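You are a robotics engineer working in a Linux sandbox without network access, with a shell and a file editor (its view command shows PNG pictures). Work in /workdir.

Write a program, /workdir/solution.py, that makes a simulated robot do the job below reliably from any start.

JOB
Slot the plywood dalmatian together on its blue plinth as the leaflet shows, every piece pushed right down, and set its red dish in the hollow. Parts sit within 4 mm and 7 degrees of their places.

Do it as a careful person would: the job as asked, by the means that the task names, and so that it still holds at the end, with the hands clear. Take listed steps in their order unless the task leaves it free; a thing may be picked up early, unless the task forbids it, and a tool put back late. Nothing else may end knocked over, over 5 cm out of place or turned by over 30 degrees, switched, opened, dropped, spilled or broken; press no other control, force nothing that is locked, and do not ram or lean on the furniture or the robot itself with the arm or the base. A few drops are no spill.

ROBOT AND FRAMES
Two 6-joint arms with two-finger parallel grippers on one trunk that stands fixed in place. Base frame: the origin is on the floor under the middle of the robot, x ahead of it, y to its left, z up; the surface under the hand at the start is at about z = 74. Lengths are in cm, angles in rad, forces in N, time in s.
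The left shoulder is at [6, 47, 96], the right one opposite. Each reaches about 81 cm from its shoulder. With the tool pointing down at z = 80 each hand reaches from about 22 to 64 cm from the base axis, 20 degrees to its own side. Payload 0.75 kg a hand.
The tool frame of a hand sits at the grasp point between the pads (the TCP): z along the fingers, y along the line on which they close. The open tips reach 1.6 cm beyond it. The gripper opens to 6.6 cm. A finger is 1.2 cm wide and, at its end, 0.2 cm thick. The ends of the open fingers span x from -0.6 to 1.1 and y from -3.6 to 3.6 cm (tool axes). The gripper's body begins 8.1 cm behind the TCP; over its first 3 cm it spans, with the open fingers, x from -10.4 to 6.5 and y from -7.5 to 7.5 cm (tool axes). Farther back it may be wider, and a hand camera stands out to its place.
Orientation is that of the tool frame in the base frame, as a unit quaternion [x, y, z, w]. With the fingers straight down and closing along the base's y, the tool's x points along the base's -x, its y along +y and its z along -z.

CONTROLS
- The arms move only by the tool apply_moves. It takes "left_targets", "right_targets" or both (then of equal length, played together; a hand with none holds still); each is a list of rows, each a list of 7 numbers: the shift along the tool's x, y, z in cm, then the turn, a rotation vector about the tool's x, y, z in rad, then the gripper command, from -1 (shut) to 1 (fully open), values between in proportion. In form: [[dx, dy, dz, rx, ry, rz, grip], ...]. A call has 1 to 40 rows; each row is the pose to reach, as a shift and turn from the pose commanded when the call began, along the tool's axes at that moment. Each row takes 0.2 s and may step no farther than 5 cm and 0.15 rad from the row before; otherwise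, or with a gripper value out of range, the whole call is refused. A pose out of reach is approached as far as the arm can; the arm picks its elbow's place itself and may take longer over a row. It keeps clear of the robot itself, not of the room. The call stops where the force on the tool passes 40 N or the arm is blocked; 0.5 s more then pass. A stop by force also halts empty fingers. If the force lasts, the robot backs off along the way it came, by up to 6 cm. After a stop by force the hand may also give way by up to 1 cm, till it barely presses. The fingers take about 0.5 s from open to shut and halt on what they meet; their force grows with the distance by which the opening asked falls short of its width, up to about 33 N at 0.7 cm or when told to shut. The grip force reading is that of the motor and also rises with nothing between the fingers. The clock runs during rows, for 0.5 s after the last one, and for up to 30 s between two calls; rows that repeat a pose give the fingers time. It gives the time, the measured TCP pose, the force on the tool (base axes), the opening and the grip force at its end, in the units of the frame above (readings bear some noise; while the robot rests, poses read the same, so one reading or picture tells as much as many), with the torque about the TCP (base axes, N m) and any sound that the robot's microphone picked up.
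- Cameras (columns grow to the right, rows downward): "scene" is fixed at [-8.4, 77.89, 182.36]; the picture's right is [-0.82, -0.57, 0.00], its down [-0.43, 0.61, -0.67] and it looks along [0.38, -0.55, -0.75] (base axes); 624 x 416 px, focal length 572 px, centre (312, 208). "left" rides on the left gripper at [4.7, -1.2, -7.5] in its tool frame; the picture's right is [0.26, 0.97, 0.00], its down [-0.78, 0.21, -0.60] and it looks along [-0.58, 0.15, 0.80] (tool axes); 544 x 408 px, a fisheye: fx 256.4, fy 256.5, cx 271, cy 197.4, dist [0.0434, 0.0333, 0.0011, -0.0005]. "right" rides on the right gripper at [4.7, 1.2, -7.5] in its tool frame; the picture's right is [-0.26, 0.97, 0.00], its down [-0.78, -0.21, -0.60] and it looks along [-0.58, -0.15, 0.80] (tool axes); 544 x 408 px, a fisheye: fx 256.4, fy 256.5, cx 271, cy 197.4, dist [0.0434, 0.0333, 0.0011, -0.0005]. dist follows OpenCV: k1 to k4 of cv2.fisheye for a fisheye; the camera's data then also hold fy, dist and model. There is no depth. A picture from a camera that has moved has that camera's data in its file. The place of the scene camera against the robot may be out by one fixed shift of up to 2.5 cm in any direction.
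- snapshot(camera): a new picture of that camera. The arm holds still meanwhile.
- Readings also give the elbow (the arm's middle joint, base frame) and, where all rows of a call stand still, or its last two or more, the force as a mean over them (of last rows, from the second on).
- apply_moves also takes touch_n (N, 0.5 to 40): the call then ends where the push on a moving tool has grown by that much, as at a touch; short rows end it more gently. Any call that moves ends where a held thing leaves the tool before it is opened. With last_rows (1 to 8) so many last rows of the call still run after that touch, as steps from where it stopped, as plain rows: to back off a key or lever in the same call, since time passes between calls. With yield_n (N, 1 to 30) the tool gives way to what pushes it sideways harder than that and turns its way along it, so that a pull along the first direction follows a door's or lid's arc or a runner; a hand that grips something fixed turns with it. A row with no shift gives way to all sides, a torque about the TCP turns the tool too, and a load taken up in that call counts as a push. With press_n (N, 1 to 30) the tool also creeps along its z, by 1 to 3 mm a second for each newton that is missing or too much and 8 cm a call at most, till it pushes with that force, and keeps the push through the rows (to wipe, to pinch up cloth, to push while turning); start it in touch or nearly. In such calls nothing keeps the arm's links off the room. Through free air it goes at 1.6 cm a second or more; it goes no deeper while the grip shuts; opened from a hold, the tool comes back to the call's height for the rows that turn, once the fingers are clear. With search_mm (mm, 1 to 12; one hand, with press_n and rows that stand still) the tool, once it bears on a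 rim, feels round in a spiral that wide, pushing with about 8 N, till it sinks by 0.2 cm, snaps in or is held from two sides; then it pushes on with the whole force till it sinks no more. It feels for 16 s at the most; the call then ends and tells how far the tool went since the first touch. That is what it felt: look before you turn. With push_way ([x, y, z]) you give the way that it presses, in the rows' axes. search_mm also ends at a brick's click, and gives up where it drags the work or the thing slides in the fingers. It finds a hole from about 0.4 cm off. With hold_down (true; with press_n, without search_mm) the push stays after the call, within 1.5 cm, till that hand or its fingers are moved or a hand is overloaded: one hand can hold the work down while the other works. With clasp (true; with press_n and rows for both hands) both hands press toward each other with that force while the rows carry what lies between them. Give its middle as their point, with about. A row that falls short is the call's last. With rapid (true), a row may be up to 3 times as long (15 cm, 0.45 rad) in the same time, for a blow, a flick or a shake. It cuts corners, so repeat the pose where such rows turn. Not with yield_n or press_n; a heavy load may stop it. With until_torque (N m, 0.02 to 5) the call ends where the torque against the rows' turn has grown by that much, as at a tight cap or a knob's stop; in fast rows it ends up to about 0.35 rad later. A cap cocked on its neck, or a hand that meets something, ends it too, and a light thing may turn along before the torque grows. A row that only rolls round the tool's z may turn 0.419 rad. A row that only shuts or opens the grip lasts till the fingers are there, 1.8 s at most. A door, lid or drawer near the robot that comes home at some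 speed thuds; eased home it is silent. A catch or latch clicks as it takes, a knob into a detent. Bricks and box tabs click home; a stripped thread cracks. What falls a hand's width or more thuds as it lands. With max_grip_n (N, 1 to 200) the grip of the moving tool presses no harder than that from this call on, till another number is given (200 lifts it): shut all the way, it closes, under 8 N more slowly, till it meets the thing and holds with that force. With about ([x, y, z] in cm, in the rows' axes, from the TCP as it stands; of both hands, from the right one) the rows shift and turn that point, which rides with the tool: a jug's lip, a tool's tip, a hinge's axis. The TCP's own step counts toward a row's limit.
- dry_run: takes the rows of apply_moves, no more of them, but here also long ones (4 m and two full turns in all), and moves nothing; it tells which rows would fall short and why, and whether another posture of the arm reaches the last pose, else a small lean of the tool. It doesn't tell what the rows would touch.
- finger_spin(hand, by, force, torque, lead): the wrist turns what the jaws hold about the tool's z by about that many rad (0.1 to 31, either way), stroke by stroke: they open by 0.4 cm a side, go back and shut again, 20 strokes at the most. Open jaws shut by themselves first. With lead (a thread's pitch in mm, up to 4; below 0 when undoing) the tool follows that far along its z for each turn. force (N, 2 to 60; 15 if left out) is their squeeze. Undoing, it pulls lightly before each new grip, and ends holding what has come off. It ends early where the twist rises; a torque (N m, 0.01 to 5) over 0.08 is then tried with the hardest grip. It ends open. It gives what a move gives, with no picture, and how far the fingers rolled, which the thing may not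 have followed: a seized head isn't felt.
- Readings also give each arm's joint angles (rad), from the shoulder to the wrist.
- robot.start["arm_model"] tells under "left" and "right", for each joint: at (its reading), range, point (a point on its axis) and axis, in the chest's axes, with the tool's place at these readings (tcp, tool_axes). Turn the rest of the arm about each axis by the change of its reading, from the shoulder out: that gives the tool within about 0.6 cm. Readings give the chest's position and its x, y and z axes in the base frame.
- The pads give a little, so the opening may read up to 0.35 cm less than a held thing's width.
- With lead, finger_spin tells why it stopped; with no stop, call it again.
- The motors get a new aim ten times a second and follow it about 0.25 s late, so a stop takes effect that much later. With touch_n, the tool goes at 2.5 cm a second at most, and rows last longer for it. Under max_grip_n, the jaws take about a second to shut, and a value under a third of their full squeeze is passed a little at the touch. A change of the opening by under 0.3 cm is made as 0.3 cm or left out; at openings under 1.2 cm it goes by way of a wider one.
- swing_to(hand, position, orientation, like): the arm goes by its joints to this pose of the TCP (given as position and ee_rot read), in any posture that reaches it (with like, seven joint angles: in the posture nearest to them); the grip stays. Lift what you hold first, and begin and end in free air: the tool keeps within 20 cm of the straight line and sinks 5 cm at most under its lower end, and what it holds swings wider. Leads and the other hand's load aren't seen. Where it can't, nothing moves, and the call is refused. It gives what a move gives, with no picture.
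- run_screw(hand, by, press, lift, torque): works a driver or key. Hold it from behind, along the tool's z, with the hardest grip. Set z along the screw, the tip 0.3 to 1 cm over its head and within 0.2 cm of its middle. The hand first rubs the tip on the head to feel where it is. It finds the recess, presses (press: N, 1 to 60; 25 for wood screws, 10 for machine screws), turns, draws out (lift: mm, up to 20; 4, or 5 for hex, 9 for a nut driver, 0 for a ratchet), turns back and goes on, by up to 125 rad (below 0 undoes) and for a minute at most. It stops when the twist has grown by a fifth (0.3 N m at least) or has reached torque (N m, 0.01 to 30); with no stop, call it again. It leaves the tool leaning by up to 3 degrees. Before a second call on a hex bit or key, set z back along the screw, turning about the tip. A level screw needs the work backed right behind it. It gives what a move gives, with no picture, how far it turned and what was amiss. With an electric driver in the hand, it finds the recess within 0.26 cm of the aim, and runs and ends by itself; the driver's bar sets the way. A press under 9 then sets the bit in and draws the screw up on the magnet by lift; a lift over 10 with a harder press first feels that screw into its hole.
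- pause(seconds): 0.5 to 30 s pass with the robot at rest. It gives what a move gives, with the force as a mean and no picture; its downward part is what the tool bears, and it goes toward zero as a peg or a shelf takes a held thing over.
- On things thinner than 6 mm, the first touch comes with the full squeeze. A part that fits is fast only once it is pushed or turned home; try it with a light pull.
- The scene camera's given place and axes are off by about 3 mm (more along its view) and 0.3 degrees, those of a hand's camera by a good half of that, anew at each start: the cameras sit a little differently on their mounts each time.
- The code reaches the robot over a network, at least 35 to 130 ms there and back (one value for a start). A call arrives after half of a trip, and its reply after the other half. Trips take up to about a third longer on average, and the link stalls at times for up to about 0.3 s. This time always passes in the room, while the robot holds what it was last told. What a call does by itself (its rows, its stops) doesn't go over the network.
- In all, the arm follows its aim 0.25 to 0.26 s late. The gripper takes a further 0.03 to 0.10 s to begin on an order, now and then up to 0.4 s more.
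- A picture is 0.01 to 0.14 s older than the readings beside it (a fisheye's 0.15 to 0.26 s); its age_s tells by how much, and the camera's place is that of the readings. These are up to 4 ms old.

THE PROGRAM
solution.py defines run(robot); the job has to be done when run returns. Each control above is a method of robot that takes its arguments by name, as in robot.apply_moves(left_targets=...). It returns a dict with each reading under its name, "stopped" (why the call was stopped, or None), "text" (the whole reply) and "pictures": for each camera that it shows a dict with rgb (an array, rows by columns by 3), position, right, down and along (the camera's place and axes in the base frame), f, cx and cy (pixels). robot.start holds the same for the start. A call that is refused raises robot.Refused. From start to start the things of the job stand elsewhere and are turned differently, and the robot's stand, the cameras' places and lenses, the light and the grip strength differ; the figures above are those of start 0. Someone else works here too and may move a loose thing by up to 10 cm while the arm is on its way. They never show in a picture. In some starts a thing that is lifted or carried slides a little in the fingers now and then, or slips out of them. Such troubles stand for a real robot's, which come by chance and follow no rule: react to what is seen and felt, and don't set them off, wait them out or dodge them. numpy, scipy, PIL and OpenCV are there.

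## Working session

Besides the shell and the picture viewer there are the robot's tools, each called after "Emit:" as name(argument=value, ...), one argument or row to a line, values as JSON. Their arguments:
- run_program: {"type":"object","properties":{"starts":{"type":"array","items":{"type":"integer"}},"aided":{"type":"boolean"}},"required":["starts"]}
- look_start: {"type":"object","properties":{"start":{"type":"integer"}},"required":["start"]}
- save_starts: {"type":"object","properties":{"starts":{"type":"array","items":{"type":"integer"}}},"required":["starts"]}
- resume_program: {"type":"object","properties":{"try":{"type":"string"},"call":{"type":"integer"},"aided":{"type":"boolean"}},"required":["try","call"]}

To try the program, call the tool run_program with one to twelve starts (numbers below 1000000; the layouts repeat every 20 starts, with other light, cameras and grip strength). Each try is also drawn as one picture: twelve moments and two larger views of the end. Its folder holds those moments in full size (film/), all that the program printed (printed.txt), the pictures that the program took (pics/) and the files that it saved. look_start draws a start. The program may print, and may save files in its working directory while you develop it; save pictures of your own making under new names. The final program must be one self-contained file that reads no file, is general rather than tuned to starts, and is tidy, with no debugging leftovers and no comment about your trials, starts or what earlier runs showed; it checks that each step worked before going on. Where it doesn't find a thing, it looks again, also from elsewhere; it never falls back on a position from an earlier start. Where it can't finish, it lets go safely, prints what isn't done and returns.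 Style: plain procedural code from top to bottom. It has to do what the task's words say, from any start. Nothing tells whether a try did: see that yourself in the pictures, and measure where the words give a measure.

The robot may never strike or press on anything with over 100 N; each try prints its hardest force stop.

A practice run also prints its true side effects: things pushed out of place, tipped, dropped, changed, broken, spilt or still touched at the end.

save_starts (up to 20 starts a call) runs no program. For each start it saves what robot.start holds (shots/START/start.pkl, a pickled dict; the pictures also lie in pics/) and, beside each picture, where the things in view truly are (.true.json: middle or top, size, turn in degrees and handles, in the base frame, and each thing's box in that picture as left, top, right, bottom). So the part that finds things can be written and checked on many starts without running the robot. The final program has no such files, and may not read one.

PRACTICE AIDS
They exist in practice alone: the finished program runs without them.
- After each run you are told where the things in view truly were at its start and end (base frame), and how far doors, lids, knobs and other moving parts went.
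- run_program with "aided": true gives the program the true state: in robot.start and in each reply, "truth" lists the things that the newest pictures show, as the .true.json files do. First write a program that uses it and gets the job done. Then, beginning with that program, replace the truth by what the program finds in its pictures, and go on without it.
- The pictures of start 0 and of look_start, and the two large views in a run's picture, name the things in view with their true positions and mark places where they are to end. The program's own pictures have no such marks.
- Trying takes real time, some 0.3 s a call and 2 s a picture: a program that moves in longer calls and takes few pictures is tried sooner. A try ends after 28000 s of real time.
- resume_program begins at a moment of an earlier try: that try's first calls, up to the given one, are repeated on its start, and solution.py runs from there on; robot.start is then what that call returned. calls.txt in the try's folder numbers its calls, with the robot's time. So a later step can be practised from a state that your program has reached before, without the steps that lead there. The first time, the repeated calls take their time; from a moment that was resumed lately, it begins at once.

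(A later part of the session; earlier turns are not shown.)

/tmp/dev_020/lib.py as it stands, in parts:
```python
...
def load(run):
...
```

```bash
cd /workdir; cat > dev/ev.py <<'E'
# usage: ev.py RUN first last hand names...
import pickle,numpy as np,sys
run,a,b,h=sys.argv[1],int(sys.argv[2]),int(sys.argv[3]),sys.argv[4]
L=pickle.load(open(f'/workdir/runs/{run}/log.pkl','rb'))
for i,(t,r,c) in enumerate(L):
    if a<=i<=b:
        if t!='apply_moves': print(i,'snap'); continue
        print(i,r[h+'_position'],r[h+'_force'],r[h+'_gripper_width'],*[f"| {n} {x['centre']} y{x['yaw']:.0f} t{x['tilt']}" for n in sys.argv[5:] for x in r.get('truth',[]) if n in x['name'].split()[-1:] or x['name']==n],'STOP' if r['stopped'] else '')
E
grep -A22 "##### bone" runs/021_start0/debug.txt | cut -c1-200; python3 dev/ev.py 021_start0 508 530 right bone head collar; grep -A22 "##### bone" runs/021_start10/debug.txt | cut -c1-200;  python3 dev/ev.py 021_start10 690 708 right bone head collar
```

```text
##### bone 503
===== bone (25, 22.3, array([2.29, 3.24, 0.  ])) 997.60 504
rack #505 [116/121 s1 d[0.08 0.05 0.04 0.78 0.31 0.68]] 0.92 False
at grip [-0.12  0.01  0.06 -0.04 -0.56 -0.16]
opening 0.32
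  held #511 [10/16 s0 d[0.08 0.03 0.1  0.49 1.46 0.49]] 8 0.64 [ 0.01 -0.01 -0.01  0.    0.01  0.04]
  held #513 [14/15 s0 d[0.05 0.02 0.1  0.47 1.43 0.49]] 1 0.94 [-0.   -0.    0.01 -0.01  0.   -0.01]
  dog #513 [1023/1084 s3 d[0.03 0.03 0.04 0.72 1.06 0.6 ]] [[ 0.01 -0.01  0.03]] [[-0.12 -0.22  2.62]] [0.92]
  held #515 [15/17 s0 d[0.07 0.02 0.1  0.47 1.45 0.49]] 1 0.90 [ 0.02 -0.01 -0.   -0.03  0.03  0.07]
  dog #515 [1058/1114 s1 d[0.03 0.03 0.04 0.72 1.08 0.6 ]] [[ 0.01 -0.    0.03]] [[ 0.06 -0.12  1.48]] [0.93]
settled 1.50 [[0.08 0.08 1.48]] 517
down 0.95 [[-0.04 -0.15  1.07]] [-0.4, 0.9, 1.8]
  held #518 [13/17 s0 d[0.06 0.02 0.1  0.47 1.43 0.49]] 1 0.75 [ 0.02 -0.01  0.   -0.03  0.02  0.08]
  dog #518 [1079/1121 s1 d[0.03 0.03 0.04 0.72 0.94 0.6 ]] [[0.02 0.   0.02]] [[-0.04 -0.13  1.04]] [0.98]
drop [[-0.01 -0.01  0.78]] 522
placed #524 [1076/1142 s1 d[0.03 0.03 0.04 0.73 1.08 0.6 ]] 0.90 [ 0.    0.06  0.04 -0.42  0.01 -0.23]
##### ears 524
NOTE 526 None ['heard: thud']
NOTE 528 None ['heard: thud']
   shove [0.11 0.19 0.16] [0.38 0.8 ] [-3.4, -5.8, 2.1]
   shove [-0.31  0.56  0.15] [0.04 2.75] [-1.4, -7.4, 4.5]
   shove [-0.1   0.27  0.05] [-0.01  3.71] [-1.1, -8.1, 0.3]
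   shove [-0.06  0.08  0.06] [-0.09  3.99] [-1.5, -8.0, 3.0]
508 [38.25, -22.29, 78.55] [-3.7, -1.5, 2.6] 2.43 | bone [38.0, -19.8, 76.7] y-92 t0 | head [30.3, -8.5, 92.5] y91 t0 | collar [30.2, -6.6, 89.1] y-179 t0 
509 [38.29, -22.27, 78.53] [-4.1, -2.0, 2.2] 0.32 | bone [38.0, -19.8, 76.7] y-92 t0 | head [30.3, -8.5, 92.5] y91 t0 | collar [30.2, -6.6, 89.1] y-179 t0 
510 [38.24, -22.27, 80.99] [0.7, -0.5, -3.1] 0.32 | bone [38.0, -19.9, 79.1] y-92 t1 | head [30.3, -8.5, 92.5] y91 t0 | collar [30.2, -6.6, 89.1] y-179 t0 
511 snap
512 [27.87, -10.89, 97.67] [0.8, -0.7, 1.7] 0.32 | bone [30.5, -11.0, 96.2] y-179 t2 | head [30.3, -8.5, 92.5] y91 t0 | collar [30.2, -6.6, 89.1] y-179 t0 
513 snap
514 [27.79, -10.73, 96.56] [0.2, 0.2, 1.9] 0.32 | bone [30.4, -10.8, 95.1] y-178 t1 | head [30.3, -8.5, 92.5] y91 t0 | collar [30.2, -6.6, 89.1] y-179 t0 
515 snap
516 [27.61, -10.69, 96.58] [-0.2, 0.6, 2.5] 0.32 | bone [30.2, -10.8, 95.1] y-178 t0 | head [30.3, -8.5, 92.5] y91 t0 | collar [30.2, -6.6, 89.1] y-179 t0 
517 [27.84, -10.8, 96.16] [-0.4, 0.9, 1.8] 0.32 | bone [30.5, -10.9, 94.6] y-178 t0 | head [30.3, -8.5, 92.5] y91 t0 | collar [30.2, -6.6, 89.1] y-179 t0 
518 snap
519 [27.86, -10.85, 95.61] [-0.7, -2.0, 0.7] 0.32 | bone [30.5, -11.0, 94.1] y-179 t0 | head [30.3, -8.6, 92.5] y92 t1 | collar [30.2, -6.7, 89.1] y-179 t1 
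520 [27.81, -10.62, 96.19] [1.2, 3.0, -1.4] 0.32 | bone [30.4, -10.7, 94.7] y-179 t1 | head [30.3, -8.6, 92.5] y92 t0 | collar [30.2, -6.7, 89.1] y-179 t1 
521 [27.73, -10.76, 95.91] [1.6, 4.0, -0.9] 0.32 | bone [30.3, -10.8, 94.4] y-179 t1 | head [30.3, -8.6, 92.5] y92 t0 | collar [30.2, -6.7, 89.1] y-179 t1 
522 [27.72, -10.77, 95.91] [2.2, 5.9, -0.3] 2.02 | bone [30.4, -10.8, 93.5] y-178 t0 | head [30.3, -8.6, 92.5] y92 t0 | collar [30.2, -6.6, 89.1] y-179 t0 
523 [27.68, -10.86, 99.16] [0.0, 0.6, -3.5] 2.02 | bone [30.4, -10.8, 93.5] y-178 t0 | head [30.3, -8.6, 92.5] y92 t0 | collar [30.2, -6.6, 89.1] y-179 t0 
524 snap
525 [27.48, -14.72, 96.79] [0.3, 1.1, 1.9] 0.0 | bone [30.4, -10.8, 93.5] y-178 t0 | head [30.3, -8.6, 92.5] y92 t0 | collar [30.2, -6.6, 89.1] y-179 t0 
526 [28.03, -14.92, 80.8] [0.9, 1.3, 2.9] 0.0 | bone [19.7, 12.1, 93.3] y116 t61 | head [35.3, -0.8, 84.7] y-117 t173 | collar [30.1, -6.6, 89.2] y-178 t1 
527 snap
528 [27.8, -14.73, 77.25] [1.1, 0.8, 2.5] 0.0 | bone [42.3, 17.2, 0.2] y-169 t90 | head [36.6, -1.3, 77.0] y-131 t90 | collar [30.2, -6.6, 89.1] y-178 t0 
529 [27.75, -14.18, 77.01] [-3.4, -5.8, 2.1] 0.0 | bone [42.3, 17.2, 0.2] y-169 t90 | head [36.6, -1.3, 77.0] y-131 t90 | collar [30.2, -6.6, 89.1] y-178 t0 
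530 [27.93, -13.63, 77.03] [-1.4, -7.4, 4.5] 0.0 | bone [42.3, 17.2, 0.2] y-169 t90 | head [36.6, -0.8, 77.0] y-131 t90 | collar [30.2, -6.1, 89.1] y-178 t0 
##### bone 683
===== bone (25, 20.2, array([2.29, 3.24, 0.  ])) 1188.50 684
rack #685 [118/127 s3 d[0.09 0.05 0.04 0.82 0.32 0.67]] 0.83 False
at grip [-0.09  0.   -0.01 -0.21  0.26 -0.56]
opening 0.31
  held #692 [9/15 s0 d[0.12 0.04 0.26 0.47 4.23 0.49]] 8 0.59 [ 0.    0.    0.01 -0.01  0.01  0.09]
  held #694 [10/16 s0 d[0.12 0.04 0.25 0.48 4.24 0.49]] 8 0.63 [ 0.02  0.01  0.   -0.01  0.02  0.25]
   refit head 0.10 1 0.14 [-0.05  0.41 -0.07  0.12 -0.68 -0.35]
   refit head 0.10 3 0.80 [-0.35  0.92 -0.04  0.63  0.52 19.96]
  dog #694 [1313/1568 s2 d[0.03 0.03 0.04 0.79 1.46 0.6 ]] [[-1.07  0.01 -0.69]] [[-0.13 -0.21  2.16]] [0.8]
  held #696 [15/17 s0 d[0.06 0.03 0.1  0.48 1.45 0.49]] 1 0.87 [ 0.02 -0.01  0.01 -0.02  0.03  0.06]
  dog #696 [1399/1574 s1 d[0.03 0.03 0.04 0.78 1.45 0.6 ]] [[-1.07 -0.12 -0.74]] [[-0.79  0.03  1.37]] [0.78]
settled 1.50 [[-0.02  0.06  1.42]] 698
down 0.95 [[-0.09  0.05  0.77]] [-0.5, 1.7, 2.7]
  held #699 [15/16 s0 d[0.06 0.02 0.1  0.48 1.43 0.49]] 1 0.89 [ 0.01 -0.01  0.   -0.    0.02  0.03]
   refit head 0.18 1 0.27 [ 0.01  0.24 -0.07  0.45  2.9   1.09]
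   refit head 0.18 3 0.79 [-0.01  0.5  -0.    0.39 -1.56 10.08]
  dog #699 [1348/1588 s2 d[0.03 0.03 0.04 0.78 1.45 0.6 ]] [[-1.15 -0.04 -0.88]] [[-1.09 -0.14  0.74]] [0.79]
drop [[ 0.03 -0.08  0.67]] 705
NOTE 705 None ['heard: thud']
NOTE 706 None ['heard: thud, thud']
   refit head 0.03 1 0.02 [ 0.01  0.01 -0.01 -0.05 -0.38 -0.19]
   refit head 0.03 3 0.06 [-0.31  2.52 -0.16 -1.05 -3.42  0.2 ]
690 [37.2, -16.11, 78.71] [-5.3, -4.3, 1.9] 0.31 | bone [36.7, -13.4, 76.7] y-90 t0 | head [26.4, -1.9, 92.6] y10 t18 | collar [29.2, -1.4, 89.2] y-80 t3 
691 [37.09, -16.13, 81.2] [-0.9, 0.0, -4.0] 0.31 | bone [36.7, -13.5, 79.1] y-90 t0 | head [26.4, -1.9, 92.6] y10 t18 | collar [29.2, -1.4, 89.2] y-80 t3 
692 snap
693 [25.52, -5.06, 97.7] [0.8, 1.1, 2.7] 0.31 | bone [24.9, -2.4, 95.6] y-80 t1 | head [26.4, -1.9, 92.5] y10 t21 | collar [29.3, -1.4, 89.1] y-80 t0 
694 snap
695 [24.82, -4.92, 96.87] [3.8, 4.9, -1.1] 0.31 | bone [24.2, -2.2, 94.5] y-80 t4 | head [26.3, -1.9, 92.4] y10 t23 | collar [29.2, -1.4, 89.1] y-80 t0 
696 snap
697 [24.54, -5.06, 96.92] [0.4, -0.2, 2.7] 0.31 | bone [23.9, -2.3, 94.5] y-79 t4 | head [26.3, -1.9, 92.4] y10 t23 | collar [29.2, -1.4, 89.1] y-80 t1 
698 [24.5, -5.08, 96.26] [-0.5, 1.7, 2.7] 0.31 | bone [23.8, -2.4, 93.8] y-79 t4 | head [26.3, -1.9, 92.4] y10 t23 | collar [29.2, -1.4, 89.1] y-80 t1 
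699 snap
700 [24.44, -5.14, 96.14] [-1.2, 0.6, 1.4] 0.31 | bone [23.8, -2.5, 93.7] y-79 t4 | head [26.3, -1.9, 92.4] y10 t23 | collar [29.2, -1.4, 89.1] y-80 t1 
701 [24.43, -5.11, 96.09] [-2.5, -4.9, -1.6] 0.31 | bone [23.8, -2.4, 93.7] y-79 t4 | head [26.3, -1.9, 92.4] y10 t23 | collar [29.2, -1.4, 89.1] y-80 t1 
702 [24.47, -5.1, 96.16] [-0.7, -0.8, -1.0] 0.31 | bone [23.8, -2.4, 93.7] y-79 t4 | head [26.3, -1.9, 92.4] y10 t23 | collar [29.2, -1.4, 89.1] y-80 t1 
703 [24.47, -5.09, 96.17] [-1.8, -4.5, -0.7] 0.31 | bone [23.8, -2.4, 93.8] y-80 t4 | head [26.3, -1.9, 92.4] y10 t23 | collar [29.2, -1.4, 89.1] y-80 t1 
704 [24.47, -5.06, 96.19] [-2.4, -2.0, -0.5] 0.31 | bone [23.8, -2.3, 93.8] y-80 t4 | head [26.3, -1.9, 92.4] y10 t23 | collar [29.2, -1.4, 89.1] y-80 t1 
705 [24.48, -5.03, 96.2] [-1.7, -3.4, -0.9] 2.03 | bone [26.4, -1.0, 77.9] y-133 t122 | head [22.9, -5.8, 77.7] y-71 t135 | collar [29.2, -1.4, 89.1] y-79 t0 
706 [24.3, -5.1, 99.45] [0.8, -0.6, -3.8] 2.03 | bone [26.3, -0.9, 77.0] y-144 t90 | head [44.3, 6.0, 0.2] y116 t90 | collar [29.2, -1.4, 89.1] y-79 t0 
707 snap
708 snap
```

```bash
cd /workdir; grep -A60 "##### head" runs/021_start10/debug.txt | cut -c1-200 | head -64; python3 dev/ev.py 021_start10 660 690 right head collar
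```

```text
##### head 654
===== head (15, 5.2, array([0.31, 5.51, 0.  ])) 1134.00 655
rack #656 [301/334 s5 d[0.06 0.05 0.03 0.31 0.21 0.61]] 0.91 False
at grip [ 0.06  0.   -0.29  0.13  0.28 -0.09]
opening 0.35
  held #660 [69/94 s0 d[0.03 0.02 0.09 0.27 1.17 0.29]] 1 0.72 [-0.06  0.01 -0.01  0.19  0.09 -0.24]
  held #662 [82/95 s0 d[0.03 0.02 0.09 0.22 1.24 0.31]] 1 0.85 [-0.02 -0.   -0.03 -0.06  0.04 -0.19]
  dog #662 [547/586 s2 d[0.03 0.03 0.04 0.74 1.28 0.6 ]] [[ 0.04 -0.01 -0.01]] [[ 0.09 -0.32  3.07]] [0.95]
  held #664 [84/95 s0 d[0.03 0.02 0.09 0.22 1.16 0.3 ]] 1 0.87 [-0.02  0.    0.01 -0.1  -0.02 -0.18]
  dog #664 [542/587 s2 d[0.03 0.03 0.04 0.74 1.25 0.6 ]] [[ 0.02  0.02 -0.01]] [[-0.08 -0.26  3.  ]] [0.94]
settled 2.95 [[-0.04  0.08  3.13]] 667
down 2.33 [[-0.09  0.09  2.48]] [1.3, 0.9, 2.3]
down 1.70 [[-0.    0.09  1.75]] [0.6, 2.3, 2.7]
  held #669 [89/106 s0 d[0.03 0.02 0.09 0.23 1.17 0.29]] 1 0.83 [-0.03  0.    0.   -0.11 -0.03 -0.29]
  dog #669 [476/509 s2 d[0.03 0.03 0.04 0.73 1.25 0.6 ]] [[ 0.03  0.05 -0.01]] [[-0.01  0.15  1.8 ]] [0.95]
settled 1.70 [[-0.04  0.1   1.8 ]] 670
down 0.85 [[0.2  0.26 1.6 ]] [0.0, 2.0, 9.8]
down 0.70 [[-0.15  0.34  1.28]] [0.3, 2.0, 9.1]
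down 0.38 [[-0.25  0.35  1.  ]] [-1.9, 2.2, 9.4]
down 0.00 [[-0.27  0.29  0.5 ]] [-0.5, 3.0, 7.2]
down -0.40 [[-0.2   0.45  0.41]] [-2.1, 1.5, 11.4]
press [[-0.24  0.54  0.31]] [-2.0, 2.6, 12.4]
relaxed [[-0.3   0.16  0.43]] [-4.9, -7.0, -0.8]
   refit head 0.51 1 0.59 [-0.05 -0.11 -0.04  0.47  0.37  0.79]
   refit head 0.51 3 0.59 [-0.11 -0.2  -0.1   1.3   0.55 -0.15]
placed #683 [734/877 s9 d[0.03 0.03 0.04 0.75 1.29 0.6 ]] 0.51 [ 0.06  0.02 -0.03  0.92 -0.53  0.11]
##### bone 683
===== bone (25, 20.2, array([2.29, 3.24, 0.  ])) 1188.50 684
rack #685 [118/127 s3 d[0.09 0.05 0.04 0.82 0.32 0.67]] 0.83 False
at grip [-0.09  0.   -0.01 -0.21  0.26 -0.56]
opening 0.31
  held #692 [9/15 s0 d[0.12 0.04 0.26 0.47 4.23 0.49]] 8 0.59 [ 0.    0.    0.01 -0.01  0.01  0.09]
  held #694 [10/16 s0 d[0.12 0.04 0.25 0.48 4.24 0.49]] 8 0.63 [ 0.02  0.01  0.   -0.01  0.02  0.25]
   refit head 0.10 1 0.14 [-0.05  0.41 -0.07  0.12 -0.68 -0.35]
   refit head 0.10 3 0.80 [-0.35  0.92 -0.04  0.63  0.52 19.96]
  dog #694 [1313/1568 s2 d[0.03 0.03 0.04 0.79 1.46 0.6 ]] [[-1.07  0.01 -0.69]] [[-0.13 -0.21  2.16]] [0.8]
  held #696 [15/17 s0 d[0.06 0.03 0.1  0.48 1.45 0.49]] 1 0.87 [ 0.02 -0.01  0.01 -0.02  0.03  0.06]
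  dog #696 [1399/1574 s1 d[0.03 0.03 0.04 0.78 1.45 0.6 ]] [[-1.07 -0.12 -0.74]] [[-0.79  0.03  1.37]] [0.78]
settled 1.50 [[-0.02  0.06  1.42]] 698
down 0.95 [[-0.09  0.05  0.77]] [-0.5, 1.7, 2.7]
  held #699 [15/16 s0 d[0.06 0.02 0.1  0.48 1.43 0.49]] 1 0.89 [ 0.01 -0.01  0.   -0.    0.02  0.03]
   refit head 0.18 1 0.27 [ 0.01  0.24 -0.07  0.45  2.9   1.09]
   refit head 0.18 3 0.79 [-0.01  0.5  -0.    0.39 -1.56 10.08]
  dog #699 [1348/1588 s2 d[0.03 0.03 0.04 0.78 1.45 0.6 ]] [[-1.15 -0.04 -0.88]] [[-1.09 -0.14  0.74]] [0.79]
drop [[ 0.03 -0.08  0.67]] 705
NOTE 705 None ['heard: thud']
NOTE 706 None ['heard: thud, thud']
   refit head 0.03 1 0.02 [ 0.01  0.01 -0.01 -0.05 -0.38 -0.19]
   refit head 0.03 3 0.06 [-0.31  2.52 -0.16 -1.05 -3.42  0.2 ]
   refit bone 0.00 1 0.00 [-0.    0.01  0.01 -0.01 -0.23  0.01]
   refit bone 0.00 3 0.00 [-0.   -0.15  0.08  0.09 -1.02 -0.07]
placed #707 [1230/1657 s1 d[0.03 0.04 0.04 0.79 1.46 0.6 ]] 0.00 [-0.01  0.01  0.   -0.    0.03 -0.  ]
   refit head 0.03 1 0.04 [-0.    0.03  0.   -0.03 -0.24 -0.03]
   refit head 0.03 3 0.09 [-0.17  2.85 -0.14 -0.74 -0.99  1.67]
   refit bone 0.00 1 0.00 [-0.    0.02  0.    0.   -0.04  0.02]
   refit bone 0.00 3 0.00 [-0.01  0.02  0.    0.05 -0.13  0.01]
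placed #708 [1211/1637 s1 d[0.03 0.03 0.04 0.79 1.47 0.6 ]] 0.00 [-0.02  0.02 -0.01  0.    0.07  0.05]
   refit head 0.01 1 0.01 [-0.01  0.21 -0.01 -0.15 -0.51 -0.02]
   refit head 0.01 3 0.05 [-0.22  1.82 -0.24  0.79  2.32  2.1 ]
   refit bone 0.02 1 0.03 [-0.   -0.03  0.02  0.1   0.76  0.05]
   refit bone 0.02 3 0.07 [-0.02 -0.03  0.16  0.04 -0.87 -0.1 ]
660 snap
661 [27.46, -2.54, 97.71] [1.5, 2.5, 1.6] 0.35 | head [27.3, -2.1, 95.3] y9 t4 | collar [29.2, -1.5, 89.1] y-80 t0 
662 snap
663 [27.31, -2.45, 97.67] [-3.3, -6.7, -0.3] 0.35 | head [27.1, -2.1, 95.2] y9 t5 | collar [29.1, -1.5, 89.1] y-80 t1 
664 snap
665 [27.42, -2.09, 97.86] [0.6, 1.1, 3.0] 0.35 | head [27.2, -1.7, 95.4] y9 t5 | collar [29.2, -1.5, 89.1] y-80 t0 
666 [27.31, -2.16, 97.8] [0.4, 1.3, 2.4] 0.35 | head [27.1, -1.7, 95.3] y9 t5 | collar [29.2, -1.5, 89.1] y-80 t0 
667 [27.26, -2.17, 97.14] [1.3, 0.9, 2.3] 0.35 | head [27.1, -1.7, 94.7] y9 t5 | collar [29.2, -1.4, 89.2] y-80 t2 
668 [27.35, -2.17, 96.41] [0.6, 2.3, 2.7] 0.35 | head [27.2, -1.7, 93.9] y10 t4 | collar [29.2, -1.4, 89.1] y-80 t2 
669 snap
670 [27.53, -2.03, 96.18] [0.0, 2.0, 9.8] 0.35 | head [27.4, -1.6, 93.7] y10 t1 | collar [29.5, -1.3, 89.1] y-80 t5 
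671 [27.18, -2.01, 95.86] [0.3, 2.0, 9.1] 0.35 | head [27.2, -1.5, 93.5] y10 t5 | collar [29.6, -1.2, 89.1] y-81 t6 
672 [27.09, -2.04, 95.59] [-1.9, 2.2, 9.4] 0.35 | head [27.2, -1.5, 93.3] y10 t10 | collar [29.8, -1.2, 89.1] y-81 t7 
673 [27.09, -2.08, 95.09] [-0.5, 3.0, 7.2] 0.35 | head [27.2, -1.5, 92.8] y10 t12 | collar [29.6, -1.2, 89.1] y-80 t4 
674 [27.13, -1.95, 94.99] [-2.1, 1.5, 11.4] 0.35 | head [27.3, -1.4, 92.7] y10 t13 | collar [29.8, -1.1, 89.1] y-80 t4 
675 [27.05, -1.94, 94.89] [-2.0, 2.6, 12.4] 0.35 | head [27.2, -1.4, 92.7] y10 t14 | collar [29.8, -1.1, 89.0] y-80 t4 
676 [26.93, -2.3, 95.01] [-3.4, -6.6, -1.8] 0.35 | head [27.1, -1.8, 92.8] y10 t14 | collar [29.7, -1.4, 89.2] y-80 t2 
677 [26.98, -2.37, 95.05] [-4.4, -7.0, -0.9] 0.35 | head [27.2, -1.9, 92.8] y10 t14 | collar [29.7, -1.5, 89.2] y-80 t1 
678 [26.99, -2.36, 95.06] [-3.3, -4.9, -0.3] 0.35 | head [27.2, -1.9, 92.8] y10 t14 | collar [29.7, -1.5, 89.2] y-80 t1 
679 [27.01, -2.32, 95.05] [-4.2, -6.2, -1.0] 0.35 | head [27.2, -1.8, 92.8] y10 t14 | collar [29.7, -1.4, 89.2] y-80 t1 
680 [27.06, -2.21, 95.03] [-4.9, -7.0, -0.8] 0.35 | head [27.3, -1.7, 92.8] y11 t14 | collar [29.8, -1.3, 89.2] y-80 t2 
681 [26.98, -2.18, 95.01] [0.4, 0.8, 0.1] 1.95 | head [26.4, -1.9, 92.6] y10 t18 | collar [29.2, -1.4, 89.2] y-80 t3 
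682 [27.21, -2.52, 99.44] [-0.4, -0.8, -2.7] 1.95 | head [26.4, -1.9, 92.6] y10 t18 | collar [29.2, -1.4, 89.2] y-80 t3 
683 snap
684 [37.08, -16.35, 81.47] [1.4, 1.3, 2.9] 2.38 | head [26.4, -1.9, 92.6] y10 t18 | collar [29.2, -1.4, 89.2] y-80 t3 
685 snap
686 [37.04, -16.27, 78.56] [-3.9, -2.7, 2.8] 2.38 | head [26.4, -1.9, 92.6] y10 t18 | collar [29.2, -1.4, 89.2] y-80 t3 
687 [37.0, -16.16, 78.53] [-2.9, -2.6, 2.0] 2.38 | head [26.4, -1.9, 92.6] y10 t18 | collar [29.2, -1.4, 89.2] y-80 t3 
688 [36.98, -16.15, 78.56] [-3.9, -3.1, 1.7] 2.38 | head [26.4, -1.9, 92.6] y10 t18 | collar [29.2, -1.4, 89.2] y-80 t3 
689 [37.19, -16.11, 78.69] [-4.2, -4.1, 1.3] 2.38 | head [26.4, -1.9, 92.6] y10 t18 | collar [29.2, -1.4, 89.2] y-80 t3 
690 [37.2, -16.11, 78.71] [-5.3, -4.3, 1.9] 0.31 | head [26.4, -1.9, 92.6] y10 t18 | collar [29.2, -1.4, 89.2] y-80 t3 
```

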